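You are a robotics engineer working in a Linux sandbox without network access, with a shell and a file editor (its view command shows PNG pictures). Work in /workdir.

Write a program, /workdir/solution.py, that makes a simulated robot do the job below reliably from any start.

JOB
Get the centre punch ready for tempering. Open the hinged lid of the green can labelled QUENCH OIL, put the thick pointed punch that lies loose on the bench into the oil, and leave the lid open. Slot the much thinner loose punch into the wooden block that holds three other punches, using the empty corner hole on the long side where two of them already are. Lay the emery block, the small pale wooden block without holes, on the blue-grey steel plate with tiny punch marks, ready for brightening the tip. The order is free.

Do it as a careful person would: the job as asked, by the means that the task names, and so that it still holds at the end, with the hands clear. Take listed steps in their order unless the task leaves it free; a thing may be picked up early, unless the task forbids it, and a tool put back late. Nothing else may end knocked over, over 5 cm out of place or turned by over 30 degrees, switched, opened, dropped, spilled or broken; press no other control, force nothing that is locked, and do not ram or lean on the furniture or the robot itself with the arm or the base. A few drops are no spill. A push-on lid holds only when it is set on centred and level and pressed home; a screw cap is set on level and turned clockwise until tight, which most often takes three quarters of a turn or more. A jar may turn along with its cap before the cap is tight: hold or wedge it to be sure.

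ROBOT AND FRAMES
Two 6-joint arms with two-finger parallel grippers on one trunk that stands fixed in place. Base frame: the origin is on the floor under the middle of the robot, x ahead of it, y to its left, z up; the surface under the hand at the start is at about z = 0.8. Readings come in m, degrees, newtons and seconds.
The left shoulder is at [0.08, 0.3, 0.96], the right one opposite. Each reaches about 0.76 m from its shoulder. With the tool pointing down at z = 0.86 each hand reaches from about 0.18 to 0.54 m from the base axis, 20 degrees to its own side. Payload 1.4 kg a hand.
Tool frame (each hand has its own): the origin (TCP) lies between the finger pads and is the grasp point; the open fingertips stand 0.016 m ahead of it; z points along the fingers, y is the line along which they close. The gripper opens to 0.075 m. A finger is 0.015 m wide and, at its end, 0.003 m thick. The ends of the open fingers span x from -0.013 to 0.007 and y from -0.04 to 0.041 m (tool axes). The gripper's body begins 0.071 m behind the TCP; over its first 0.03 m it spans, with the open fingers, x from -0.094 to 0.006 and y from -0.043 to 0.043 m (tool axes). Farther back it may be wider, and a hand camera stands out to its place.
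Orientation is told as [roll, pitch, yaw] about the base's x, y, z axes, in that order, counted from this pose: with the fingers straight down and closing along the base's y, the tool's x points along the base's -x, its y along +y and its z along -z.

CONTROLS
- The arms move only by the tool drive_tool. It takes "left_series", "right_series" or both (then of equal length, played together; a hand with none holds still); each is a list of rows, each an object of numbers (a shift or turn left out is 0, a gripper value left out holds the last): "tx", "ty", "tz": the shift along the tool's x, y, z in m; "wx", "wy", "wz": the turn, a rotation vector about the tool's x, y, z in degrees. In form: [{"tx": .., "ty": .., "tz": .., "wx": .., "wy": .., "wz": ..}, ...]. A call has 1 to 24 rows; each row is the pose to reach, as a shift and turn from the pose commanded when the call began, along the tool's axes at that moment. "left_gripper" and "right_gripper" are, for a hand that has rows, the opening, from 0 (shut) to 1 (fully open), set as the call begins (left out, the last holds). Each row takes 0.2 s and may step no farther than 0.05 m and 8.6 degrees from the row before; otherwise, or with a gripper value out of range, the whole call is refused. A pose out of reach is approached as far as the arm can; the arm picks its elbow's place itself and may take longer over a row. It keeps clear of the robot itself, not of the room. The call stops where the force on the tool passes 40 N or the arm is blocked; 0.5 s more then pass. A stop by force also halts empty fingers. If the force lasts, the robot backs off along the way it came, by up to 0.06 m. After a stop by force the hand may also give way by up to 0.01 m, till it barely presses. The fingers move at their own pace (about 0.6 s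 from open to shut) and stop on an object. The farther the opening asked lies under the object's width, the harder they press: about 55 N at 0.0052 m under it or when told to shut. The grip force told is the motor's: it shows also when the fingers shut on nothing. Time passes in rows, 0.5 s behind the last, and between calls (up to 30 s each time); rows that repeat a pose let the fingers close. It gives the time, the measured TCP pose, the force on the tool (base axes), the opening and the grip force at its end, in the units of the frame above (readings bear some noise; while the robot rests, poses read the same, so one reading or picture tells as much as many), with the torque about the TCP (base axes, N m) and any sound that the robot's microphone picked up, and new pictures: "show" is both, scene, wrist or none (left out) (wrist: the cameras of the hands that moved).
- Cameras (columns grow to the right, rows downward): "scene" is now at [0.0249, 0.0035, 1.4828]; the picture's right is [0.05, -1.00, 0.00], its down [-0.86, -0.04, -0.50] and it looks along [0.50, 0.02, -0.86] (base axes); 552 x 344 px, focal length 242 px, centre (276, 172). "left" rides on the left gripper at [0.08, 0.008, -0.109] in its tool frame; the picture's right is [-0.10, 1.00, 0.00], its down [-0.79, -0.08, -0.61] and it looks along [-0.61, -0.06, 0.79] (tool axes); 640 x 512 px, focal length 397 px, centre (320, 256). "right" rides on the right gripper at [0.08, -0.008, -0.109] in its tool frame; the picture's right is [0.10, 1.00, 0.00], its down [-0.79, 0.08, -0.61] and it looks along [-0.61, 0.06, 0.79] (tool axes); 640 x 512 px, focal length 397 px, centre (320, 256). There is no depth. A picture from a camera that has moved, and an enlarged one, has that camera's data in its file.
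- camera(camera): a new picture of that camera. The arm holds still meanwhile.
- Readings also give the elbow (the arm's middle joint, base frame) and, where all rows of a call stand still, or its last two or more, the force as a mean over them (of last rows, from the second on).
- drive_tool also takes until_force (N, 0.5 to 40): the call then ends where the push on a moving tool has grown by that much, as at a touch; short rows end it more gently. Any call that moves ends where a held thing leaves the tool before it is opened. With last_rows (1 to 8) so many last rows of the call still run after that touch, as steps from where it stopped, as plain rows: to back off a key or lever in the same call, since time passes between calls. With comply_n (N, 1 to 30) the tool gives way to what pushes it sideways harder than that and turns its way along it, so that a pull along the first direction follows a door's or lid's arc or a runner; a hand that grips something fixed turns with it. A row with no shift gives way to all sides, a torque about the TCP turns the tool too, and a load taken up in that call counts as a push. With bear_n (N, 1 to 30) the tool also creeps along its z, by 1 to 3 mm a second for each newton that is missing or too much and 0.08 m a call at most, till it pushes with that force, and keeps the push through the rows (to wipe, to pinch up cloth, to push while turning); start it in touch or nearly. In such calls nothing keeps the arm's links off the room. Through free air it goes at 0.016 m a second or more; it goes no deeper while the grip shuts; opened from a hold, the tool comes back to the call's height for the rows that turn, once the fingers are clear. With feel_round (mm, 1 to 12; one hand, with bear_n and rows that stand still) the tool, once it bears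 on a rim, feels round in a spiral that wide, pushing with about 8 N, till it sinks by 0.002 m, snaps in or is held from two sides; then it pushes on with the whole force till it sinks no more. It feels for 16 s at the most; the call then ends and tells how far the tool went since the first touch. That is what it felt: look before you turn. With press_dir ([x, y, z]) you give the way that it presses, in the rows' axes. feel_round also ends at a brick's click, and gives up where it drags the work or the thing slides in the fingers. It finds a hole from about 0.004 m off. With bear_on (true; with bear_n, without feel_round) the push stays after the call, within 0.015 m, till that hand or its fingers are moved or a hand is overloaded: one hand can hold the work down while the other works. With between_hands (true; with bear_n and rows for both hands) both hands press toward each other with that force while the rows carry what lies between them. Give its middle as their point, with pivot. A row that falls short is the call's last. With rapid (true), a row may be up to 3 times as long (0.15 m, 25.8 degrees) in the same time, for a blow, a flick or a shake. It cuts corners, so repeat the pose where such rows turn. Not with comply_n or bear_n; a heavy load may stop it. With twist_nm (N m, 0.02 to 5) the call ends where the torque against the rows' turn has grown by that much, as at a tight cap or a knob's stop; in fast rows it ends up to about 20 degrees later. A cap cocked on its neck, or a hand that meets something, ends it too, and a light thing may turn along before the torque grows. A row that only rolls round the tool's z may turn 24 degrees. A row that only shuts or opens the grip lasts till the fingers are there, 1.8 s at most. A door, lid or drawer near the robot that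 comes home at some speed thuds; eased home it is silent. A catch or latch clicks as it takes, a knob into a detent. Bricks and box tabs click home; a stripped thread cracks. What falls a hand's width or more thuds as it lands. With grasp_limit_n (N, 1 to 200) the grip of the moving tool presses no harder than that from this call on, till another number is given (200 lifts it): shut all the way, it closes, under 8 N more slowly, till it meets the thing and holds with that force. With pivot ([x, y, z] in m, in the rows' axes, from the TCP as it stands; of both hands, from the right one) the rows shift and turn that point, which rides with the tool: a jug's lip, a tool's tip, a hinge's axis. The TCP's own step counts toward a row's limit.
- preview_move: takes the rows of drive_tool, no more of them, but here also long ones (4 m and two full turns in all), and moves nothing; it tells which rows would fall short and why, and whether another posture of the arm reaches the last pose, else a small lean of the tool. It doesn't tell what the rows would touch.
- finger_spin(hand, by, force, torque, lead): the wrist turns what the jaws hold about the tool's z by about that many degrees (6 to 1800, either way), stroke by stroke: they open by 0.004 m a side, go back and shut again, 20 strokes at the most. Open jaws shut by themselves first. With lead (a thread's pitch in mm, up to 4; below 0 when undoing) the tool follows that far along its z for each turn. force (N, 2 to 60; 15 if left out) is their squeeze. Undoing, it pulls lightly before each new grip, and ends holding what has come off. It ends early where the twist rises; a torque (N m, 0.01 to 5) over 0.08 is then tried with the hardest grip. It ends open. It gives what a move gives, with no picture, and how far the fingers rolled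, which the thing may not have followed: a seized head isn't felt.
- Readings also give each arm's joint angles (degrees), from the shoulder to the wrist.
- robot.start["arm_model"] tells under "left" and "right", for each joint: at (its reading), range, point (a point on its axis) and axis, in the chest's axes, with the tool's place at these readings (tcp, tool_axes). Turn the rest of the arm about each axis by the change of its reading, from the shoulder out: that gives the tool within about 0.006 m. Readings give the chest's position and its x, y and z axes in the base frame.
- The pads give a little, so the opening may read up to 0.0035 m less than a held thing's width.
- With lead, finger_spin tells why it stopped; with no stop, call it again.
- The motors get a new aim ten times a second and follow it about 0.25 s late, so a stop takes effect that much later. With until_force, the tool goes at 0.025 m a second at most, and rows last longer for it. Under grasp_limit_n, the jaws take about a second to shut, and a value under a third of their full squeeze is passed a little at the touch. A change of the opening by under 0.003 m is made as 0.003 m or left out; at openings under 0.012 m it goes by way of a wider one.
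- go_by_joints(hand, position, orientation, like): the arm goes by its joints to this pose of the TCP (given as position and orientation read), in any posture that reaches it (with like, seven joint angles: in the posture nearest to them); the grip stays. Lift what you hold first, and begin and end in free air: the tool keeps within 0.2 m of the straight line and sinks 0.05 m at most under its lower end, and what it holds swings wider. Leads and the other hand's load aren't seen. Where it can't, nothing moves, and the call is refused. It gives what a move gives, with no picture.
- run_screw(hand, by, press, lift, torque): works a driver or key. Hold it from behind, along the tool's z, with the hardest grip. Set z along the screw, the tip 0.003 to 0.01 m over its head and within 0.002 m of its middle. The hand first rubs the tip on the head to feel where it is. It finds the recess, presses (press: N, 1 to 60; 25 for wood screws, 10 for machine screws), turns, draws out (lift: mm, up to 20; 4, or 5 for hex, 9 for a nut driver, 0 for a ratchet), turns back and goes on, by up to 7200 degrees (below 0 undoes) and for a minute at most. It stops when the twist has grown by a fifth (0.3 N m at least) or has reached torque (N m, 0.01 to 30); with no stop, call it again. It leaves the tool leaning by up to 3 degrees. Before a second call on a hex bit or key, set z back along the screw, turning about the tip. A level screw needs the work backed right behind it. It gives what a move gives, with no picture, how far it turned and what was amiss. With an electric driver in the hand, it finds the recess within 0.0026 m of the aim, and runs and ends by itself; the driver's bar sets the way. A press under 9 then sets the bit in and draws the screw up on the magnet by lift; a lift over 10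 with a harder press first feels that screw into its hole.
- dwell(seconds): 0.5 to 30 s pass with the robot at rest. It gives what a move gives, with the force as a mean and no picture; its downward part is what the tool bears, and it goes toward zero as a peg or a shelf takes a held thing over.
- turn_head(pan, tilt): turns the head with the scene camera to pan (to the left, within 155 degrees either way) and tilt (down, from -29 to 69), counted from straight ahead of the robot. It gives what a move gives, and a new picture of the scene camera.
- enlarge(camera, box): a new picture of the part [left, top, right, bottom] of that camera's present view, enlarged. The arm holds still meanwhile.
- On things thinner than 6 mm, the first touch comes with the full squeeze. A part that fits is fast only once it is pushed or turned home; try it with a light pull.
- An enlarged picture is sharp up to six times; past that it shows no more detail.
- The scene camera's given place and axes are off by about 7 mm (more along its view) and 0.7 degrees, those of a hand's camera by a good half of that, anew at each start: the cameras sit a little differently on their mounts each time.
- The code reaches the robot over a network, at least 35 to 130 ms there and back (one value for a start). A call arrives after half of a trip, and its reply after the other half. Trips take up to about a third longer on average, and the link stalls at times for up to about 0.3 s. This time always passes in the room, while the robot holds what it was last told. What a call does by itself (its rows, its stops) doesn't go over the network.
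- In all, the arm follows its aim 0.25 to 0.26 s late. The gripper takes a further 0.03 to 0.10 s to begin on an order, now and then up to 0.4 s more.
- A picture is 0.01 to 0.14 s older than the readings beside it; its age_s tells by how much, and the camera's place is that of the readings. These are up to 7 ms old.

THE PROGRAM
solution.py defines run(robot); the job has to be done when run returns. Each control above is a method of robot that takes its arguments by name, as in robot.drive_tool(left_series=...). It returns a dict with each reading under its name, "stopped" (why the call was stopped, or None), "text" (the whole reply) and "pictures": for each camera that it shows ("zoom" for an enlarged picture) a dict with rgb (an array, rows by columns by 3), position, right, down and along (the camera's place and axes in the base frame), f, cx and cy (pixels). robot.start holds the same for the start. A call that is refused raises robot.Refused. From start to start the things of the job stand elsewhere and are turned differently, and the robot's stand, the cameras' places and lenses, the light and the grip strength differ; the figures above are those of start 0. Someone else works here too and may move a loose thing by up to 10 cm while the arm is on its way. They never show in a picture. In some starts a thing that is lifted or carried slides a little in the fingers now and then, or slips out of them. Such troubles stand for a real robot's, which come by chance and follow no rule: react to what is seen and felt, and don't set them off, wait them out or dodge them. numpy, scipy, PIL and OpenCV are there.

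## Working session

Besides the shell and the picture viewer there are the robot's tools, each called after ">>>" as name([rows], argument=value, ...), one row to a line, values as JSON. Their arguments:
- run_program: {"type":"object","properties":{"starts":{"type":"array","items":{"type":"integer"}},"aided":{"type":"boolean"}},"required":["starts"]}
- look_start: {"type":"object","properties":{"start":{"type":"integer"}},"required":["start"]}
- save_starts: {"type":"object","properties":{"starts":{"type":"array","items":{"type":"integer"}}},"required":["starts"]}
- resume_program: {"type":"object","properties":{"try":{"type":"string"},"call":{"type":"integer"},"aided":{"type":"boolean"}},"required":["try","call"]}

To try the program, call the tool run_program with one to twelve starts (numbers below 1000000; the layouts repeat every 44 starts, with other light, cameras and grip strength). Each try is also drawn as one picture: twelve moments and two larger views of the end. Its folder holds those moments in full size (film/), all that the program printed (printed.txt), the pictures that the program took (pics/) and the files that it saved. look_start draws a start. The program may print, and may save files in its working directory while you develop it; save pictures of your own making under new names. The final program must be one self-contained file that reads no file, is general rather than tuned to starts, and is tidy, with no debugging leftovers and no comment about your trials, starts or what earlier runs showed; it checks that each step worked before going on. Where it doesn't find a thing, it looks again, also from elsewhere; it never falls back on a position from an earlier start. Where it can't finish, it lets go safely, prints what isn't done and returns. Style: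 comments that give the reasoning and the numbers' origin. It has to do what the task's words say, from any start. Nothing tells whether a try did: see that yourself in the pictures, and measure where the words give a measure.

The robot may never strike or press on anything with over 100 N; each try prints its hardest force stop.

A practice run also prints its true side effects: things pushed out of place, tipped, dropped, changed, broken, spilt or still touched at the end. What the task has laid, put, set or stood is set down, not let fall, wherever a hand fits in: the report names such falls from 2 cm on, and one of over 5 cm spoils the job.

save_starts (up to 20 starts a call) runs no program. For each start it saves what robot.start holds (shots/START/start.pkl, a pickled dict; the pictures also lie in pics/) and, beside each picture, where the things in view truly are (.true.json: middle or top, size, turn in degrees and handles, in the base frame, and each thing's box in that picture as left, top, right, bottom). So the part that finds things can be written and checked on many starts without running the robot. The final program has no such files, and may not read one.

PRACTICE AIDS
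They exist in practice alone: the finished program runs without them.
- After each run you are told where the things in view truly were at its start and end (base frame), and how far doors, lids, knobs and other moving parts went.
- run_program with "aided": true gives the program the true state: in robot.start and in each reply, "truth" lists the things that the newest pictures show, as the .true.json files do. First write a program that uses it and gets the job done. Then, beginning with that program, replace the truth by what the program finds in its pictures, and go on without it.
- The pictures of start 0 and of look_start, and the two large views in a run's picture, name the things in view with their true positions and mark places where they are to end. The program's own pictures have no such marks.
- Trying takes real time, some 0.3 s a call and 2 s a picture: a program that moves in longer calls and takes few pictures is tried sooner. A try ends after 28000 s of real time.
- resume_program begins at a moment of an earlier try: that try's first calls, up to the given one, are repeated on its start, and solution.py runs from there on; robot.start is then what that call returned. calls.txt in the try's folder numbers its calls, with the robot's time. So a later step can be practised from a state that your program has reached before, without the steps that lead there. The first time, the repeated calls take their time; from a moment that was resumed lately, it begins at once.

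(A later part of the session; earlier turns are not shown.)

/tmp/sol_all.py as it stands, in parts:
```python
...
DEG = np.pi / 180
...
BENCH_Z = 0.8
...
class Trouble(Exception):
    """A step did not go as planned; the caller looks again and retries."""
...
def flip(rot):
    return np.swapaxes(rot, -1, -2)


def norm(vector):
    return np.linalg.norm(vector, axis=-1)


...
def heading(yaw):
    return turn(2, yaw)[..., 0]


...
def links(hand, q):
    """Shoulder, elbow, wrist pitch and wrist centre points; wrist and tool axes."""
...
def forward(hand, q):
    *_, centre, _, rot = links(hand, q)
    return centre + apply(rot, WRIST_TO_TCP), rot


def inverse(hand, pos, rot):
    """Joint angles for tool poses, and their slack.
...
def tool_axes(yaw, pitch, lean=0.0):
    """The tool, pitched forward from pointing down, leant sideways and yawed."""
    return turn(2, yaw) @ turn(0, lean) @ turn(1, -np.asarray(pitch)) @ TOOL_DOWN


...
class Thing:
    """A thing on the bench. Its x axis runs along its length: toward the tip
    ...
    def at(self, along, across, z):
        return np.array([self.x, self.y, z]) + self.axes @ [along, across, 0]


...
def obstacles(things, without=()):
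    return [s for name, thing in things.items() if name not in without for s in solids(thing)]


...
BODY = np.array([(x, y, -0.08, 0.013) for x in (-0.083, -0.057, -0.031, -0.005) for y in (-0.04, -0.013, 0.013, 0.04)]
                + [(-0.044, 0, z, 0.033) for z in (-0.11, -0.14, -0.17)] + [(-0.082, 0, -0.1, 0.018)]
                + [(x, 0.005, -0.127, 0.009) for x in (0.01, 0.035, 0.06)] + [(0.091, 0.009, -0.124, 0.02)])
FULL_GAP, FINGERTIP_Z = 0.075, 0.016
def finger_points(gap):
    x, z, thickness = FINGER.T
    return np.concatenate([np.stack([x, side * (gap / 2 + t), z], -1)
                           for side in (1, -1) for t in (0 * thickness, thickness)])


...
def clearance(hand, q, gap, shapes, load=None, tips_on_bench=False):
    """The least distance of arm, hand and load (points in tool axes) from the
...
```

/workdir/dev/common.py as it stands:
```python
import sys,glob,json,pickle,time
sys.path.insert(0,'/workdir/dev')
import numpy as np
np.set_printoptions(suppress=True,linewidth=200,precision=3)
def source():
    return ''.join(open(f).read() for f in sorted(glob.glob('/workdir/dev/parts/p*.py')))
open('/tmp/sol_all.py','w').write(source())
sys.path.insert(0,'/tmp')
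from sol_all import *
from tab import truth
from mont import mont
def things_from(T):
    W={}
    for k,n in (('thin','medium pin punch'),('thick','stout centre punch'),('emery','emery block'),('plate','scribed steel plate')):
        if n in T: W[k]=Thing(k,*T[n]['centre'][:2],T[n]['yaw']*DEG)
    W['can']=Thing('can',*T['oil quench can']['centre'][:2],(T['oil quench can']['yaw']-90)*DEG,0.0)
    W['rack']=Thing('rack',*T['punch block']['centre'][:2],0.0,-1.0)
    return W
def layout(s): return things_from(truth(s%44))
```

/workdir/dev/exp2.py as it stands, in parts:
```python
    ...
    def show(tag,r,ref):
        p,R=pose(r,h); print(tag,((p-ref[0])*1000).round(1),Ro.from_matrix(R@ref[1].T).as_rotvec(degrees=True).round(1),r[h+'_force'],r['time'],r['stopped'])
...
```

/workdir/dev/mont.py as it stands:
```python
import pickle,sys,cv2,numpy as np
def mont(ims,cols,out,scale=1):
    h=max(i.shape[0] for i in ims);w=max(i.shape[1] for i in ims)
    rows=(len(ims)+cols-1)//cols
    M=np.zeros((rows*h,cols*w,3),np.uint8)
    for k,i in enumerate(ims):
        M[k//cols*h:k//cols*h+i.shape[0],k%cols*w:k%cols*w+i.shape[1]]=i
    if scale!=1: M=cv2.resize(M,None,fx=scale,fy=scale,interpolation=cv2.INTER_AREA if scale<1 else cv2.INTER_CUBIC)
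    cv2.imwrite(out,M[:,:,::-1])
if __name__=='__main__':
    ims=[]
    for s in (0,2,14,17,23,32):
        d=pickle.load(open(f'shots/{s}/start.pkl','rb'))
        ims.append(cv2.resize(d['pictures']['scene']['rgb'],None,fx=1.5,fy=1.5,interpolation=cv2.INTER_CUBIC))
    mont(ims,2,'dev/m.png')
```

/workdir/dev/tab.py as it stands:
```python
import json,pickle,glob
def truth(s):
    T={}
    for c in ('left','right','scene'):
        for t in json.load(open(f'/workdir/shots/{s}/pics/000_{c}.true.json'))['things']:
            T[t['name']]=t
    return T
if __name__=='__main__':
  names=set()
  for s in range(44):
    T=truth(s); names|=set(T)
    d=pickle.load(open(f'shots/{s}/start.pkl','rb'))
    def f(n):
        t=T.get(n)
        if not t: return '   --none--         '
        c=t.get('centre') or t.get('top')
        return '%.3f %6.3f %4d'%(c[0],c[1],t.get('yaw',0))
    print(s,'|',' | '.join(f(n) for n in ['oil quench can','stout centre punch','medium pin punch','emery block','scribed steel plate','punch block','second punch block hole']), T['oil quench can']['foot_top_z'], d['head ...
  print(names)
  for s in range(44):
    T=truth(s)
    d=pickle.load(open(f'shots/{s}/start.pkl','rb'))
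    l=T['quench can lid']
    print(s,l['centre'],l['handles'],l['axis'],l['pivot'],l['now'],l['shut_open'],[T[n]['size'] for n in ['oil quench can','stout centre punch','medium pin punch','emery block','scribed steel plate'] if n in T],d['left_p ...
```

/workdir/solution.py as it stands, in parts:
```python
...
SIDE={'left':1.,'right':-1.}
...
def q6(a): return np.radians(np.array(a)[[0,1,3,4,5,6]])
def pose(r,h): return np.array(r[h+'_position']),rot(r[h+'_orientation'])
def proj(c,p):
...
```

```bash
cd /workdir; cat > dev/parts/p2_route.py <<'E'
# -------------------------------------------------------------------- routes

# How far the hand moves for one radian of each joint, roughly.
JOINT_LEVER = np.array([0.5, 0.55, 0.4, 0.25, 0.18, 0.13])


def between(a, b, step=0.012):
    """Joint poses on the line from a to b, both ends included."""
    return np.linspace(a, b, int(norm((b - a) * JOINT_LEVER) / step) + 2)


def route(hand, start, goal, gap, shapes, load=None, margin=0.025):
    """Joint waypoints from start to goal that keep clear of the shapes.

    The straight line if it is free, else two random trees grown till they
    meet and then shortened. The margin tapers toward the ends, which may
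    themselves lie close to something.
    """
    ends = np.array([start, goal])
    at_ends = clearance(hand, ends, gap, shapes, load) - 0.003

    def free(a, b):
        q = between(a, b)
        need = (at_ends + 0.15 * norm((q[:, None] - ends) * JOINT_LEVER)).min(1)
        return (clearance(hand, q, gap, shapes, load) >= np.minimum(need, margin)).all()

    if free(start, goal):
        return ends
    rng = np.random.default_rng(0)
    # Detours go over things rather than round them: up at the shoulder and elbow.
    low = np.maximum(ends.min(0) - np.array([12, 35, 30, 35, 25, 25]) * DEG, Q_MIN + 8 * DEG)
    high = np.minimum(ends.max(0) + np.array([12, 5, 35, 35, 25, 25]) * DEG, Q_MAX - 8 * DEG)
    low[2] = max(low[2], 25 * DEG)
    trees = [[[start]], [[goal]]]       # each node is kept as its path from the root

    def grow(tree, target, stride):
        path = min(tree, key=lambda p: norm((p[-1] - target) * JOINT_LEVER))
        distance = norm((target - path[-1]) * JOINT_LEVER)
        node = path[-1] + (target - path[-1]) * min(1.0, stride / max(distance, 1e-9))
        if not free(path[-1], node):
            return None
        tree.append(path + [node])
        return tree[-1]

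    for attempt in range(1500):
        near, far = trees[attempt % 2], trees[1 - attempt % 2]
        branch = grow(near, rng.uniform(low, high), rng.choice([0.04, 0.12, 0.3]))
        other = branch and grow(far, branch[-1], np.inf)
        if other:
            path = branch + other[-2::-1]
            path = path[::-1] if attempt % 2 else path
            for _ in range(40):
                dense = np.concatenate([between(a, b, 0.03)[1:] for a, b in zip(path, path[1:])])
                owner = np.concatenate([[k] * (len(between(a, b, 0.03)) - 1)
                                        for k, (a, b) in enumerate(zip(path, path[1:]))])
                i, j = np.sort(rng.integers(len(dense), size=2))
                if owner[i] < owner[j] and free(dense[i], dense[j]):
                    path = path[:owner[i] + 1] + [dense[i], dense[j]] + path[owner[j] + 1:]
            return np.array(path)
    raise Trouble(f"no free way for the {hand} arm")


E
cat > dev/parts/p3_arm.py <<'E'
# ------------------------------------------------------------------ the arms

def load_moments(hand, q):
    """Level distances of the weight that shoulder, elbow and wrist hold up."""
    shoulder, elbow, pitch, centre, _, rot = links(hand, q)
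    out = heading(-SIDE[hand] * q[..., 0])
    mass = centre + 0.04 * rot[..., 2]
    wrist = ((mass - pitch) * out).sum(-1)
    fore = wrist + 1.6 * ((pitch - elbow) * out).sum(-1)
    upper = fore + 2.8 * ((elbow - shoulder) * out).sum(-1)
    zero = np.zeros_like(wrist)
    return np.stack([zero, upper, fore, wrist, zero, zero], -1)


class Arm:
    """One arm. Plans are in true joint angles; the motors read a little
    differently, and friction makes each joint stop short of its command."""

    def __init__(self, robot, hand):
        self.robot, self.hand = robot, hand
        self.offset = np.zeros(6)       # true minus read joint angles
        self.sag = np.zeros(6)          # and the part of that which grows with load
        self.drag = np.ones((2, 6))     # friction as a share of its usual size, down and up
        self.read(robot.start)
        self.aim = self.motor.copy()    # the joint angles last commanded
        self.aim_known = False

    def read(self, reply):
        self.motor = np.array(reply[f"{self.hand}_joint angles"])[REAL_JOINTS] * DEG
        self.gap = reply[f"{self.hand}_finger_gap"]
        return reply

    def error(self, q):
        return self.offset + self.sag * load_moments(self.hand, q)

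    @property
    def q(self):
        return self.motor + self.error(self.motor)

    @property
    def pose(self):
        return forward(self.hand, self.q)

    def friction(self, q):
        """How far each joint trails its command in slow motion, as measured."""
        return (np.array([0.33, 0.35, 0.3, 0.5, 0.4, 0.33])
                + np.array([0, 0.75, 0.9, 0, 0, 0]) * abs(load_moments(self.hand, q))) * DEG

    def send(self, aims, **options):
        """Command these joint angles row by row; the reply of the last call."""
        for first in range(0, len(aims), 24):
            batch = aims[first:first + 24]
            origin, axes = forward(self.hand, self.aim)
            pos, rot = forward(self.hand, batch)
            rows = np.hstack([(pos - origin) @ axes, Rotation.from_matrix(axes.T @ rot).as_rotvec(degrees=True)])
            series = [dict(zip(("tx", "ty", "tz", "wx", "wy", "wz"), row)) for row in rows.tolist()]
            reply = self.read(self.robot.drive_tool(**{f"{self.hand}_series": series}, **options))
            self.aim = batch[-1]
            LOG.append(('send',self.hand,batch.copy(),self.motor.copy(),reply[f"{self.hand}_force"],reply["stopped"]))  #DEV
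            if reply["stopped"] or "out of reach" in reply["text"]:
                self.aim, self.aim_known = self.motor.copy(), False
                return reply["stopped"] or "out of reach"
        return None

    def follow(self, path, speed=0.15, opening=None, **options):
        """Move along joint waypoints, easing in and out; why it stopped, or None."""
        path = np.concatenate([[self.motor], path - self.error(path)])
        path = np.concatenate([between(a, b, 0.004) for a, b in zip(path, path[1:])])
        pos, rot = forward(self.hand, path)
        turned = Rotation.from_matrix(flip(rot[:-1]) @ rot[1:]).magnitude()
        # A row may turn 8.6 degrees for its 0.05 m, which makes 0.33 m to the radian.
        length = np.r_[0, np.cumsum(np.maximum(norm(np.diff(pos, axis=0)), 0.33 * turned) + 1e-9)]
        cruise = speed * 0.2
        marks = [0.0]
        while marks[-1] < length[-1]:
            left = length[-1] - marks[-1]
            marks.append(marks[-1] + min(cruise, 0.004 + marks[-1], 0.0015 + 0.45 * left))
        rows = np.stack([np.interp(marks, length, column) for column in path.T], 1)
        # Lead each joint by its friction, in the direction it is going.
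        lead = np.clip((self.aim - self.motor) / self.friction(self.motor), -1, 1)
        aims = []
        for before, row in zip(rows, rows[1:]):
            lead = np.clip(lead + np.clip((row - before) / (0.1 * DEG), -1, 1), -1, 1)
            aims.append(row + lead * self.friction(row) * np.where(lead > 0, self.drag[1], self.drag[0]))
        if opening is not None:
            options[f"{self.hand}_gripper"] = opening / FULL_GAP
        stop = self.send(np.clip(aims, Q_MIN, Q_MAX), **options)
        LOG.append(('follow',self.hand,rows[-1].copy(),self.motor.copy(),lead.copy(),self.aim.copy(),speed,stop))  #DEV
        return stop

    def resync(self):
        """After a stop the commanded pose is not known; set it outright."""
        pos, rot = forward(self.hand, self.motor)
        like = np.insert(self.motor / DEG, 2, 0.0)
        try:
            reply = self.robot.go_by_joints(
                hand=self.hand, position=pos.tolist(), like=like.tolist(),
                orientation=Rotation.from_matrix(rot @ TOOL_DOWN).as_euler("xyz", degrees=True).tolist())
        except self.robot.Refused:
            return
        self.aim, self.aim_known = self.motor.copy(), True
        self.read(reply)

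    def grip(self, opening, force=200):
        """Set the fingers with the arm standing still."""
        self.send(np.array([self.aim]), grasp_limit_n=force, **{f"{self.hand}_gripper": opening / FULL_GAP})


E
cat > dev/parts/p4_view.py <<'E'
# --------------------------------------------------------------------- views

@dataclass
class View:
    """A picture with its camera: `axes` has the columns right, down and along."""
    rgb: np.ndarray
    valid: np.ndarray
    position: np.ndarray
    axes: np.ndarray
    f: float
    centre: np.ndarray

    @classmethod
    def of(cls, picture):
        axes = np.stack([picture["right"], picture["down"], picture["along"]], 1)
        rgb = np.asarray(picture["rgb"])
        # The given centre counts from the picture's corner, half a pixel before pixel 0.
        return cls(rgb, np.ones(rgb.shape[:2], bool), np.array(picture["position"], float),
                   Rotation.from_matrix(axes).as_matrix(), picture["f"],
                   np.array([picture["cx"], picture["cy"]]) - 0.5)

    def project(self, points):
        local = (points - self.position) @ self.axes
        return self.centre + self.f * local[..., :2] / np.maximum(local[..., 2:], 1e-3)

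    def rays(self, pixels):
        flat = (np.asarray(pixels) - self.centre) / self.f
        return np.concatenate([flat, np.ones_like(flat[..., :1])], -1) @ self.axes.T

    def on_level(self, pixels, z):
        rays = self.rays(pixels)
        return self.position + rays * ((z - self.position[2]) / rays[..., 2:])

    def nudged(self, change):
        """The camera shifted and turned a little, in its own axes."""
        return replace(self, position=self.position + self.axes @ change[:3],
                       axes=self.axes @ Rotation.from_rotvec(change[3:6]).as_matrix())


E
cat > dev/exp4.py <<'E'
import pickle
def things_from(T):
    W={}
    for k,n in (('thin','medium pin punch'),('thick','stout centre punch'),('emery','emery block'),('plate','scribed steel plate')):
        if n in T: W[k]=Thing(k,*T[n]['centre'][:2],T[n]['yaw']*DEG)
    W['can']=Thing('can',*T['oil quench can']['centre'][:2],(T['oil quench can']['yaw']-90)*DEG,0.0)
    W['rack']=Thing('rack',*T['punch block']['centre'][:2],0.0,-1.0)
    return W
PARK=np.array([-65,-10,100,50,90,0])*DEG
def rise(arm):
    p,R=arm.pose
    q,sl=inverse(arm.hand,p+np.linspace(0.01,0.05,5)[:,None]*UP,R)
    q=q[np.logical_and.accumulate(sl>0.2)] if sl[0]>0.2 else arm.q[None]
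    arm.follow(q)
    top=q[-1].copy(); top[1]-=25*DEG
    arm.follow(top[None],opening=0.0)
    mid=PARK.copy(); mid[0]=top[0]
    arm.follow(np.array([mid,PARK]),speed=0.2,opening=FULL_GAP)
    arm.resync()
def survey(robot,base):
    pts=np.array([(x,y,z) for x,z in ((0.22,0.8),(0.9,0.8),(0.8,1.03)) for y in (-0.5,0.68)])
    u=base.project(pts); lo=np.maximum(u.min(0),0); hi=np.minimum(u.max(0),[551,343])
    zoom=1150/base.f; w=int(round(552/zoom/8))*8; h=int(w*344/552)
    tiles=[]
    for y in np.linspace(lo[1],hi[1]-h,int(np.ceil((hi[1]-lo[1])/(h-2)))):
        for x in np.linspace(lo[0],hi[0]-w,int(np.ceil((hi[0]-lo[0])/(w-2)))):
            tiles.append(robot.enlarge(camera='scene',box=[int(x),int(y),int(x)+w,int(y)+h])['pictures']['zoom'])
    return tiles
def run(robot):
    arms={h:Arm(robot,h) for h in HANDS}
    for a in arms.values(): rise(a)
    r=robot.turn_head(pan=8,tilt=52)
    T={t['name']:t for t in robot.start['truth']+r['truth']}
    W=things_from(T); sh=obstacles(W)
    D=dict(truth=T,base=r['pictures']['scene'],tiles=survey(robot,View.of(r['pictures']['scene'])),views=[])
    rng=np.random.default_rng(1)
    edge=W['rack'].x-0.2
    for h,a in arms.items():
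        n=0
        while n<NV:
            p=np.array([rng.uniform(edge+0.0,0.68),SIDE[h]*rng.uniform(-0.1,0.35),rng.uniform(0.86,1.05)])
            R=tool_axes(rng.uniform(-2.3,2.3),rng.uniform(-0.5,0.9),rng.uniform(-0.5,0.5))
            q,sl=inverse(h,p,R)
            if sl<0.7 or clearance(h,q,FULL_GAP,sh)<0.04: continue
            cam=p+R@[0.08,0,-0.109]; d=R@[-0.33,0,0.94]
            if d[2]>-0.45: continue
            g=cam+d*(0.8-cam[2])/d[2]
            if not(edge+0.08<g[0]<0.76 and abs(g[1]-W['rack'].y+0.25)<0.42): continue
            try: path=route(h,a.q,q,FULL_GAP,sh,margin=0.035)
            except Trouble: continue
            st=a.follow(path[1:],speed=0.2)
            if st: print(st); a.resync()
            r=robot.camera(camera=h); n+=1
            D['views'].append((h,a.motor.copy(),r['pictures'][h]))
            print(h,(q/DEG).round(),((a.motor-q)/DEG).round(2),((a.pose[0]-p)*1000).round(1))
        a.follow(route(h,a.q,PARK,FULL_GAP,sh,margin=0.035)[1:],speed=0.2)
    D['log']=LOG
    pickle.dump(D,open('data.pkl','wb'))
LOG=[]
NV=16
E
cat dev/parts/p*.py dev/exp4.py > solution.py; python3 -c "import solution"
```

```text
(no output)
```

>>> run_program(starts=[0,16], aided=true)

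```text
start 0: the program ran to its end; ended at 178 s after 97 calls; force stops 0; side effects: none; picture: runs/010_start0/film.png
truly, at the start (base frame, m): quench can lid middle [0.556, 0.017, 0.986], turned to -0.0 degrees (shut 0.0, open 105.0); stout centre punch middle [0.377, 0.068, 0.811], turned 115.0 degrees; oil quench can middle [0.554, 0.017, 0.89], turned 86.0 degrees; medium pin punch middle [0.359, 0.298, 0.807], turned 58.0 degrees; second punch block hole top [0.488, 0.289, 0.812], turned -90.0 degrees; emery block middle [0.46, -0.255, 0.811], turned 135.0 degrees; scribed steel plate middle [0.699, -0.146, 0.806], turned 81.0 degrees; medium flat-nosed punch middle [0.53, 0.289, 0.877], turned -7.0 degrees; punch block middle [0.53, 0.31, 0.83], turned -90.0 degrees; short flat-nosed punch middle [0.572, 0.289, 0.872], turned -18.0 degrees; long flat-nosed punch middle [0.572, 0.331, 0.887], turned -17.0 degrees; punch drawer middle [0.52, 0.489, 0.692], slid to 0.0 (shut 0.0, open 0.33); abrasives drawer middle [0.52, -0.08, 0.692], slid to 0.0 (shut 0.0, open 0.33); wire brush middle [0.767, 0.409, 0.814], turned -86.0 degrees; forge gas knob middle [0.787, -0.288, 0.835], turned to 0.0 degrees (shut 0.0, open 160.0); rusty steel plate middle [0.76, -0.535, 0.805], turned -2.0 degrees
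truly, at the end (base frame, m): quench can lid middle [0.556, 0.017, 0.986], turned to -0.0 degrees (shut 0.0, open 105.0); stout centre punch middle [0.377, 0.068, 0.811], turned 115.0 degrees; oil quench can middle [0.554, 0.017, 0.89], turned 86.0 degrees; medium pin punch middle [0.359, 0.298, 0.807], turned 58.0 degrees; second punch block hole top [0.488, 0.289, 0.812], turned -90.0 degrees; emery block middle [0.46, -0.255, 0.811], turned 135.0 degrees; scribed steel plate middle [0.699, -0.146, 0.806], turned 81.0 degrees; vice screw bar middle [0.265, 0.875, 0.846], turned to 0.0 degrees (shut 0.0, open 200.0); vice jaw middle [0.34, 0.875, 0.87], slid to 0.0 (shut 0.0, open 0.08)
truly, parts that move: quench can lid turns from 0 (shut) to 105 (open) degrees: -0 at the start, -0 to -0 on the way, -0 at the end; punch drawer slides from 0 (shut) to 330 (open) mm: 0 at the start, 0 to 0 on the way, 0 at the end; abrasives drawer slides from 0 (shut) to 330 (open) mm: 0 at the start, 0 to 0 on the way, 0 at the end; forge gas knob turns from 0 (shut) to 160 (open) degrees: 0 at the start, 0 to 0 on the way, 0 at the end; vice jaw slides from 0 (shut) to 80 (open) mm: 0 at the start, 0 to 0 on the way, 0 at the end; vice screw bar turns from 0 (shut) to 200 (open) degrees: 0 at the start, 0 to 0 on the way, 0 at the end; forge door turns from 0 (shut) to 110 (open) degrees: 0 at the start, 0 to 0 on the way, 0 at the end; spark button slides from 0 (shut) to 6 (open) mm: -0 at the start, -0 to -0 on the way, -0 at the end
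 [ 1.3  1.4 -2.5]
left [ 20.   5. 116.  31.  84.  57.] [ 0.06 -0.26  0.28 -0.05  0.58  0.4 ] [-0.3  1.2 -0.3]
left [15. 22. 93. 54. 68. 45.] [-0.01  0.05 -0.03  0.11  0.39  0.18] [ 0.2  0.9 -0.7]
left [34. 16. 90. 55. 96. 16.] [ 0.03 -0.2  -0.46  0.5  -0.11  0.03] [-0.4 -0.4  3.2]
left [ 10.  11. 112.  22.  93.  42.] [-0.25 -0.07  0.44 -0.13 -0.38 -0.05] [-1.6  1.  -1.9]
left [ -6.  15. 104.  53.  76.  31.] [-0.09  0.29 -0.14  0.25  0.07 -0.07] [-0.5  0.7 -1. ]
left [ 61.  63.  42.  74. 118. -50.] [ 0.13  0.58 -0.52  0.44  0.   -0.17] [-1.  -0.3 -2.4]
left [ 29.  18.  89.  59. 111.   9.] [-0.05  0.23  0.03 -0.42 -0.18  0.16] [ 1.3 -1.1 -1.6]
left [ 34.  20.  92.  59. 110.  43.] [ 0.33  0.5   0.32  0.47 -0.11  0.12] [-4.4  0.  -4.5]
left [ 16.  18.  77.  54.  96. -18.] [-0.1  -0.14 -0.64 -0.11 -0.25  0.09] [ 2.2 -0.7  4.8]
left [  11.   36.   60.   75.   66. -102.] [-0.17  0.61 -0.39  0.48  0.08 -0.19] [ 0.   1.7 -3.2]
left [  0.  11. 104.  52.  88. -76.] [-0.24  0.08  0.15 -0.05 -0.15  0.04] [-0.7  1.  -1.3]
right [ -2.  40.  71.  32.  67. -56.] [-0.08 -0.12  0.61 -0.69 -0.21  0.12] [-0.1 -0.1 -1.3]
right [  0. -16. 142.  21.  84.  51.] [ 0.16 -0.01  0.31 -0.34  0.24 -0.19] [-0.5  0.  -1.4]
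right [ 17.  29.  84.  46.  90. -80.] [ 0.28  0.21  0.19 -0.27  0.41  0.12] [-0.3  1.1 -2.1]
right [  4.  33.  74.  65. 102.  12.] [-0.01  0.63 -0.4   0.58  0.2   0.11] [-1.  -0.7 -2.3]
right [ 18.  12.  90.  47.  64. -55.] [ 0.15 -0.27  0.67 -0.28 -0.1   0.03] [-2.1  0.8 -1.6]
right [ 24.  13. 111.  24. 105.   1.] [ 0.15  0.39  0.28 -0.07  0.16 -0.12] [-1.7 -0.2 -4. ]
right [ 6. 45. 60. 76. 70. 78.] [-0.08  0.2  -0.08  0.12  0.21 -0.12] [-0.1 -1.2 -1.5]
right [18. 21. 95. 35. 85. 27.] [ 0.12 -0.07  0.39 -0.27  0.21  0.11] [-0.8  0.2 -1.4]
right [ 4. 38. 49. 71. 70.  1.] [ 0.03  0.93 -1.35  0.77  0.06 -0.06] [ 1.4  0.1 -1.3]
right [ -6.  24.  91.  25.  66. -59.] [-0.01 -0.    0.15  0.2  -0.31  0.13] [-1.5  1.  -1.3]
right [ 31.   7. 119.  11.  89. -44.] [-0.05 -0.07  0.49 -0.28 -0.07  0.08] [-1.3 -0.9 -2.1]
right [ 53.  36.  71.  61. 122.  91.] [ 0.02  0.55 -0.36  0.16  0.09 -0.03] [ 0.4  0.4 -2.6]
right [ 24.  29.  81.  65. 104. 111.] [ 0.15  0.44 -0.32  0.42  0.1   0.19] [-0.7  0.6 -1.8]
right [-10.  33.  85.  45.  70. -17.] [-0.06  0.43  0.19 -0.17  0.17  0.3 ] [-1.  -0.6 -4. ]
right [ 47.   9. 110.  16.  86.  34.] [ 0.11 -0.04 -0.05  0.45  0.29  0.09] [-0.9 -0.8 -0.6]
right [  25.   26.   79.   75.   99. -106.] [-0.16  0.36 -0.08  0.1   0.07 -0.15] [ 0.4 -1.2 -1.9]

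start 16: the program ran to its end; ended at 166 s after 95 calls; force stops 0; side effects: none; picture: runs/010_start16/film.png
truly, at the start (base frame, m): quench can lid middle [0.558, 0.087, 0.986], turned to -0.0 degrees (shut 0.0, open 105.0); stout centre punch middle [0.445, -0.027, 0.811], turned 95.0 degrees; oil quench can middle [0.56, 0.087, 0.89], turned -88.0 degrees; medium pin punch middle [0.37, 0.159, 0.807], turned 41.0 degrees; second punch block hole top [0.488, 0.239, 0.812], turned -90.0 degrees; emery block middle [0.449, -0.306, 0.811], turned 46.0 degrees; scribed steel plate middle [0.587, -0.176, 0.806], turned 161.0 degrees; medium flat-nosed punch middle [0.53, 0.239, 0.877], turned -7.0 degrees; punch block middle [0.53, 0.26, 0.83], turned -90.0 degrees; long flat-nosed punch middle [0.572, 0.281, 0.887], turned -17.0 degrees; short flat-nosed punch middle [0.572, 0.239, 0.872], turned -18.0 degrees; punch drawer middle [0.52, 0.439, 0.692], slid to 0.0 (shut 0.0, open 0.33); abrasives drawer middle [0.52, -0.13, 0.692], slid to 0.0 (shut 0.0, open 0.33); wire brush middle [0.767, 0.359, 0.814], turned -86.0 degrees; forge gas knob middle [0.787, -0.338, 0.835], turned to 0.0 degrees (shut 0.0, open 160.0); beeswax tin middle [0.7, 0.6, 0.811], turned -90.0 degrees
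truly, at the end (base frame, m): quench can lid middle [0.558, 0.087, 0.986], turned to -0.0 degrees (shut 0.0, open 105.0); stout centre punch middle [0.445, -0.027, 0.811], turned 95.0 degrees; oil quench can middle [0.56, 0.087, 0.89], turned -88.0 degrees; medium pin punch middle [0.37, 0.159, 0.807], turned 41.0 degrees; second punch block hole top [0.488, 0.239, 0.812], turned -90.0 degrees; emery block middle [0.449, -0.306, 0.811], turned 46.0 degrees; scribed steel plate middle [0.587, -0.176, 0.806], turned 161.0 degrees; vice screw bar middle [0.265, 0.825, 0.846], turned to 0.0 degrees (shut 0.0, open 200.0); vice jaw middle [0.34, 0.825, 0.87], slid to 0.0 (shut 0.0, open 0.08)
truly, parts that move: quench can lid turns from 0 (shut) to 105 (open) degrees: -0 at the start, -0 to -0 on the way, -0 at the end; punch drawer slides from 0 (shut) to 330 (open) mm: 0 at the start, 0 to 0 on the way, 0 at the end; abrasives drawer slides from 0 (shut) to 330 (open) mm: 0 at the start, 0 to 0 on the way, 0 at the end; forge gas knob turns from 0 (shut) to 160 (open) degrees: 0 at the start, 0 to 0 on the way, 0 at the end; vice screw bar turns from 0 (shut) to 200 (open) degrees: 0 at the start, 0 to 0 on the way, 0 at the end; vice jaw slides from 0 (shut) to 80 (open) mm: 0 at the start, 0 to 0 on the way, 0 at the end; forge door turns from 0 (shut) to 110 (open) degrees: 0 at the start, 0 to 0 on the way, 0 at the end; spark button slides from 0 (shut) to 6 (open) mm: -0 at the start, -0 to -0 on the way, -0 at the end
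 0.43  0.17  0.01] [ 1.4  0.9 -2.3]
left [ 20.   5. 116.  31.  84.  57.] [ 0.06 -0.26  0.48 -0.35  0.28  0.2 ] [-0.7  0.5 -0.8]
left [34. 16. 90. 55. 96. 16.] [ 0.13  0.3  -0.06  0.   -0.01  0.33] [-0.4 -1.1 -1.6]
left [ -6.  15. 104.  53.  76.  31.] [-0.09 -0.21  0.36 -0.45 -0.13  0.03] [ 0.2  0.2 -0.3]
left [ 61.  63.  42.  74. 118. -50.] [ 0.13  0.38 -0.12  0.34  0.1  -0.07] [-1.2  0.5 -2.2]
left [ 29.  18.  89.  59. 111.   9.] [-0.05  0.03 -0.67 -0.12  0.12  0.06] [ 3.2 -1.1  3.1]
left [ 41.  28.  99.  43. 133.  32.] [ 0.14  0.29  0.14 -0.19 -0.41 -0.26] [-1.4 -1.2 -3. ]
left [ 34.  20.  92.  59. 110.  43.] [-0.17 -0.4  -0.38  0.47 -0.01  0.02] [0.6 0.9 4. ]
left [ 16.  18.  77.  54.  96. -18.] [-0.2  -0.44  0.06 -0.51 -0.25  0.09] [1.4 0.4 3.5]
left [  0.  11. 104.  52.  88. -76.] [-0.14 -0.12  0.25 -0.35 -0.15  0.04] [ 0.2  0.4 -0.4]
left [ 30.  -5. 130.  37. 107. -92.] [-0.05 -0.05  0.05 -0.17 -0.23 -0.15] [ 0.3 -0.5 -0.1]
left [ 26.  -9. 136.  26. 110. -28.] [-0.15 -0.08  0.34 -0.36  0.34 -0.  ] [-0.1  1.8 -0.6]
right [ 17.  29.  84.  46.  90. -80.] [ 0.08  0.21 -0.21 -0.47  0.31  0.12] [2.5 0.5 0.3]
right [  4.  33.  74.  65. 102.  12.] [-0.11  0.53 -0.4   0.18  0.3  -0.09] [ 0.7 -1.7 -1.7]
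right [ 18.  12.  90.  47.  64. -55.] [ 0.25 -0.07  0.47 -0.38  0.3   0.23] [-0.8  0.9 -1.9]
right [ 24.  13. 111.  24. 105.   1.] [ 0.15  0.49  0.38 -0.07 -0.24 -0.12] [-2.6  0.6 -5.4]
right [ 6. 45. 60. 76. 70. 78.] [-0.08  0.3  -0.28  0.42  0.21 -0.12] [-0.5 -1.2 -1.4]
right [18. 21. 95. 35. 85. 27.] [0.12 0.03 0.39 0.03 0.11 0.31] [-2.1  0.2 -2.5]
right [ 4. 38. 49. 71. 70.  1.] [-0.07  0.23 -0.15  0.17  0.16  0.14] [ 0.1 -0.9 -1.3]
right [ -6.  24.  91.  25.  66. -59.] [-0.21 -0.   -0.05  0.3  -0.21 -0.07] [-0.9 -1.2 -0.2]
right [ 31.   7. 119.  11.  89. -44.] [ 0.15  0.23 -0.01  0.12  0.13  0.18] [-0.9  0.5 -1.9]
right [ 53.  36.  71.  61. 122.  91.] [ 0.02  0.25  0.14 -0.14 -0.31 -0.43] [-1.1  0.3 -3. ]
right [ 24.  29.  81.  65. 104. 111.] [-0.05 -0.06  0.38  0.22 -0.   -0.21] [-2.5 -1.4 -1.6]
right [-10.  33.  85.  45.  70. -17.] [-0.16  0.53  0.39 -0.37 -0.03  0.2 ] [-1.3 -0.8 -5.5]
right [ 47.   9. 110.  16.  86.  34.] [ 0.21  0.06  0.15  0.15  0.19 -0.01] [-1.7 -0.2 -1.9]
right [  25.   26.   79.   75.   99. -106.] [-0.16  0.36 -0.18  0.2   0.07  0.05] [ 0.3 -1.3 -1.5]
right [ 33.  21.  78.  60.  99. -89.] [ 0.14 -0.13 -0.63 -0.49  0.24  0.24] [2.9 2.5 5.5]
right [  6.  23.  89.  33.  97. -32.] [-0.07  0.42  0.45 -0.17 -0.3  -0.27] [-1.2 -0.1 -5.9]
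```

```bash
cd /workdir; cat >> dev/parts/p4_view.py <<'E'
def stitch(tiles):
    """Enlargements from one camera pose, as one large view."""
    views = [View.of(tile) for tile in tiles]
    first = views[0]
    size = np.array(first.rgb.shape[1::-1])
    low = np.min([-v.centre * first.f / v.f for v in views], 0)
    width, height = np.max([(size - v.centre) * first.f / v.f - low for v in views], 0).astype(int)
    rgb, valid = np.zeros((height, width, 3), np.uint8), np.zeros((height, width), bool)
    for v in views:
        scale = first.f / v.f
        shift = np.c_[scale * np.eye(2), -v.centre * scale - low]
        inside = cv2.warpAffine(np.full(v.valid.shape, 255, np.uint8), shift, (width, height)) == 255
        rgb[inside] = cv2.warpAffine(v.rgb, shift, (width, height), flags=cv2.INTER_CUBIC,
                                     borderMode=cv2.BORDER_REPLICATE)[inside]
        valid |= inside
    return View(rgb, valid, first.position, first.axes, first.f, -low)


def sample(image, pixels):
    """The image at these pixels, interpolated; zero outside."""
    flat = np.clip(pixels, -10, 30000).astype(np.float32).reshape(-1, 2)
    padded = np.pad(flat, ((0, -len(flat) % 1024), (0, 0))).reshape(-1, 1024, 2)
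    values = cv2.remap(image, padded, None, cv2.INTER_LINEAR).reshape((-1,) + image.shape[2:])
    return values[:len(flat)].reshape(pixels.shape[:-1] + image.shape[2:])


def blur(image, sigma):
    return cv2.GaussianBlur(image, (0, 0), sigma)


# The part of the bench that the arms can reach, as x and y ranges.
WORKSPACE = np.array([(0.2, 0.9), (-0.55, 0.7)])


class Plan:
    """A view redrawn as seen from straight above, true to scale at the level z.
    Rows run along the base's x, columns along its y."""

    def __init__(self, view, z, cell, area=WORKSPACE):
        self.cell, self.origin = cell, np.array(area)[:, 0]
        xs, ys = (np.arange(low, high, cell) for low, high in area)
        self.points = np.stack(np.broadcast_arrays(xs[:, None], ys[None, :], z), -1)
        self.pixels = view.project(self.points)
        # Smooth first where several pixels fall into one cell.
        shrink = view.f * cell / max(norm(self.points.mean((0, 1)) - view.position), 0.1)
        rgb = view.rgb.astype(np.float32)
        self.rgb = sample(blur(rgb, 0.35 * shrink) if shrink > 1.5 else rgb, self.pixels)
        self.valid = sample(view.valid.astype(np.float32), self.pixels) > 0.99

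    def texture(self):
        """The specks and blotches alone, free of lighting."""
        grey, weight = np.log(self.rgb.mean(-1) + 10), self.valid.astype(np.float32)
        fine, coarse = (blur(grey * weight, s) / (blur(weight, s) + 1e-6) for s in (1, 6))
        return np.clip(fine - coarse, -0.15, 0.15) * weight


def hide_fingers(view, pos, rot, gap, hand):
    """Mark the hand itself, at the given tool pose, as not to be looked at."""
    mask = np.ones(view.valid.shape, np.uint8)
    rail = BODY[:16, :3] + [0.013, 0, 0.013]
    for part in np.split(finger_points(gap), 2) + [rail * [1, 2.5, 1]]:
        outline = cv2.convexHull(view.project(pos + part @ rot.T).astype(np.int32))
        cv2.fillConvexPoly(mask, outline, 0)
        cv2.polylines(mask, [outline], True, 0, 31)
    return replace(view, valid=view.valid & (mask > 0))


def bench_matches(view, chart, searches):
    """Pixels of a hand's picture and the spots on the chart that they show.

    Patches of bench are compared from above. Each search is a range and a
    patch radius in cells, and begins from the camera pose that the last found.
    """
    change, reference = np.zeros(6), chart.texture()
    area = np.stack([chart.origin, chart.origin + (np.array(reference.shape) - 0.5) * chart.cell], 1)
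    for reach, radius in searches:
        moved = view.nudged(change)
        plan = Plan(moved, BENCH_Z, chart.cell, area)
        # Far away the view is too flat to match.
        plan.valid &= norm(plan.points - moved.position) < min(0.55, 3.3 * (moved.position[2] - BENCH_Z))
        texture = plan.texture()
        whole = cv2.erode((plan.valid & chart.valid).astype(np.uint8), np.ones((2 * radius + 1,) * 2, np.uint8))
        border = reach + radius
        spots = np.argwhere(whole[border:-border:radius, border:-border:radius]) * radius + border
        pixels, points = [], []
        for i, j in spots[::len(spots) // 300 + 1]:
            score = cv2.matchTemplate(reference[i - border:i + border + 1, j - border:j + border + 1],
                                      texture[i - radius:i + radius + 1, j - radius:j + radius + 1],
                                      cv2.TM_CCOEFF_NORMED)
            _, best, _, (b, a) = cv2.minMaxLoc(score)
            if best > 0.45 and 0 < min(a, b) and max(a, b) < 2 * reach:
                fine = [(low - high) / (2 * (low + high - 2 * best) - 1e-9) for low, high in
                        ((score[a - 1, b], score[a + 1, b]), (score[a, b - 1], score[a, b + 1]))]
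                pixels.append(plan.pixels[i, j])
                points.append(plan.points[i, j] + chart.cell * np.array([a + fine[0] - reach, b + fine[1] - reach, 0]))
        if len(points) < 12:
            return None
        pixels, points = np.array(pixels), np.array(points)
        _, agree = cv2.findHomography(pixels, points[:, :2] * 1000, cv2.RANSAC, 1.5)
        if agree is None or agree.sum() < 12:
            return None
        pixels, points = pixels[agree.ravel() > 0], points[agree.ravel() > 0]
        change = least_squares(lambda c: np.r_[(view.nudged(c).project(points) - pixels).ravel(),
                                               c[:3] / 0.01, c[3:] / 0.1], change, loss="soft_l1").x
    miss = norm(view.nudged(change).project(points) - pixels)
    good = miss < 2.0
    return (pixels[good], points[good], change) if good.sum() >= 12 and np.median(miss) < 1.0 else None


E
cat > dev/t4.py <<'E'
from common import *
import os
def prep(run):
    f=f'/workdir/runs/{run}/prep.pkl'
    if os.path.exists(f): return pickle.load(open(f,'rb'))
    D=pickle.load(open(f'/workdir/runs/{run}/data.pkl','rb'))
    S=stitch(D['tiles']); chart=Plan(S,BENCH_Z,0.001); obs=[]
    for h,m,pic in D['views']:
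        v=View.of(pic); p,R=forward(h,m); v=hide_fingers(v,p,R,FULL_GAP,h)
        t=time.time(); res=bench_matches(v,chart,((40,24),(8,16),(4,12)))
        if res is None: print('none'); continue
        px,pts,ch=res
        print(h,len(px),(ch[:3]*1000).round(1),(ch[3:]/DEG).round(1),round(time.time()-t,1), (R.T@(v.position-p)).round(4))
        obs.append((h,m,replace(v,rgb=None,valid=None),px,S.project(pts)))
    out=(replace(S,rgb=None,valid=None),obs,D['truth']); pickle.dump(out,open(f,'wb')); return out
if __name__=='__main__':
    for run in sys.argv[1:]: prep(run)
E
cd dev; python3 t4.py 010_start0; python3 t4.py 010_start16 | grep -c none
```

```text
left 146 [-2.2 -6.7  5.6] [ 0.6  1.3 -1.3] 0.5 [ 0.08   0.008 -0.109]
left 140 [-7.9 -2.4  8.3] [-0.5  0.6 -1.6] 0.4 [ 0.081  0.008 -0.109]
left 148 [-4.5 -3.3  4.6] [ 0.3  1.  -1.7] 0.4 [ 0.08   0.008 -0.109]
left 179 [-0.7 -5.8  6.7] [ 0.3  1.3 -1. ] 0.4 [ 0.08   0.007 -0.109]
left 122 [-7.  -3.5  8.6] [-0.5  0.8 -1.2] 0.4 [ 0.08   0.008 -0.109]
left 169 [-5.  -2.7  8.7] [-0.4  1.1 -1.4] 0.4 [ 0.08   0.008 -0.109]
left 227 [-6.3 -1.4  7.1] [-0.5  1.3 -1.4] 0.4 [ 0.08   0.008 -0.109]
left 167 [-1.5 -3.8  7.4] [ 0.1  1.4 -1.4] 0.4 [ 0.08   0.007 -0.109]
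left 126 [-5.7 -3.5  8.7] [-0.1  1.  -1.4] 0.4 [ 0.08   0.008 -0.11 ]
left 144 [-6.9 -1.8  6.9] [-0.2  1.  -1.6] 0.4 [ 0.08   0.008 -0.109]
left 196 [-2.8 -9.7  4.7] [ 1.1  0.9 -1.7] 0.4 [ 0.079  0.008 -0.11 ]
left 151 [-4.  -4.4  7.8] [-0.   1.1 -1.3] 0.4 [ 0.08   0.008 -0.11 ]
left 173 [-3.4 -2.2  9.3] [-0.3  1.3 -1.4] 0.4 [ 0.08   0.007 -0.109]
left 123 [-3.5 -5.1  6.1] [ 0.3  0.9 -1.6] 0.4 [ 0.08   0.008 -0.109]
left 115 [-3.6 -3.9 -0.7] [ 1.   0.4 -2.2] 0.4 [ 0.08   0.008 -0.11 ]
left 112 [-4.1 -3.8  3.7] [ 0.5  0.8 -1.9] 0.4 [ 0.08   0.007 -0.109]
right 146 [-18.1   5.9   6.2] [ 3.1  4.2 -4.7] 0.4 [ 0.079 -0.008 -0.109]
right 169 [-10.5  -5.6   4.1] [-1.4  2.2 -6.9] 0.4 [ 0.08  -0.007 -0.109]
right 126 [-22.7   9.   -0.2] [ 3.4  5.1 -4.9] 0.4 [ 0.079 -0.008 -0.11 ]
right 221 [-5.5  6.  -0.4] [-0.1  1.9 -7.7] 0.4 [ 0.079 -0.007 -0.109]
none
right 162 [-12.    3.3   1.4] [ 0.9  2.3 -7.6] 0.4 [ 0.079 -0.007 -0.109]
right 149 [ -6.6 -15.    1.6] [-3.5  2.3 -6.8] 0.4 [ 0.081 -0.007 -0.109]
right 132 [-7.8 -3.1  3.8] [-0.   1.6 -7.6] 0.4 [ 0.08  -0.007 -0.109]
right 129 [-3.8  4.5  4.3] [ 1.8  1.8 -7.2] 0.4 [ 0.08  -0.007 -0.109]
right 141 [-17.7   5.4   6.8] [ 2.7  4.4 -4.6] 0.4 [ 0.08  -0.008 -0.109]
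right 81 [-15.5   3.9   1.3] [ 3.1  4.  -6.1] 0.4 [ 0.08  -0.008 -0.109]
right 158 [-13.7 -13.3   3.1] [-4.1  4.1 -6.7] 0.5 [ 0.081 -0.007 -0.109]
right 164 [-13.1 -11.6   0.5] [-4.   4.9 -5.3] 0.4 [ 0.081 -0.007 -0.11 ]
right 182 [-7.7  8.   4.1] [ 2.3  2.5 -6.5] 0.4 [ 0.08  -0.007 -0.109]
right 145 [-13.9  -8.1   2.8] [ 0.4  1.8 -8.1] 0.4 [ 0.08  -0.008 -0.109]
right 124 [-27.3   6.   -5.7] [ 2.7  6.3 -4.4] 0.4 [ 0.08  -0.009 -0.109]
2
```

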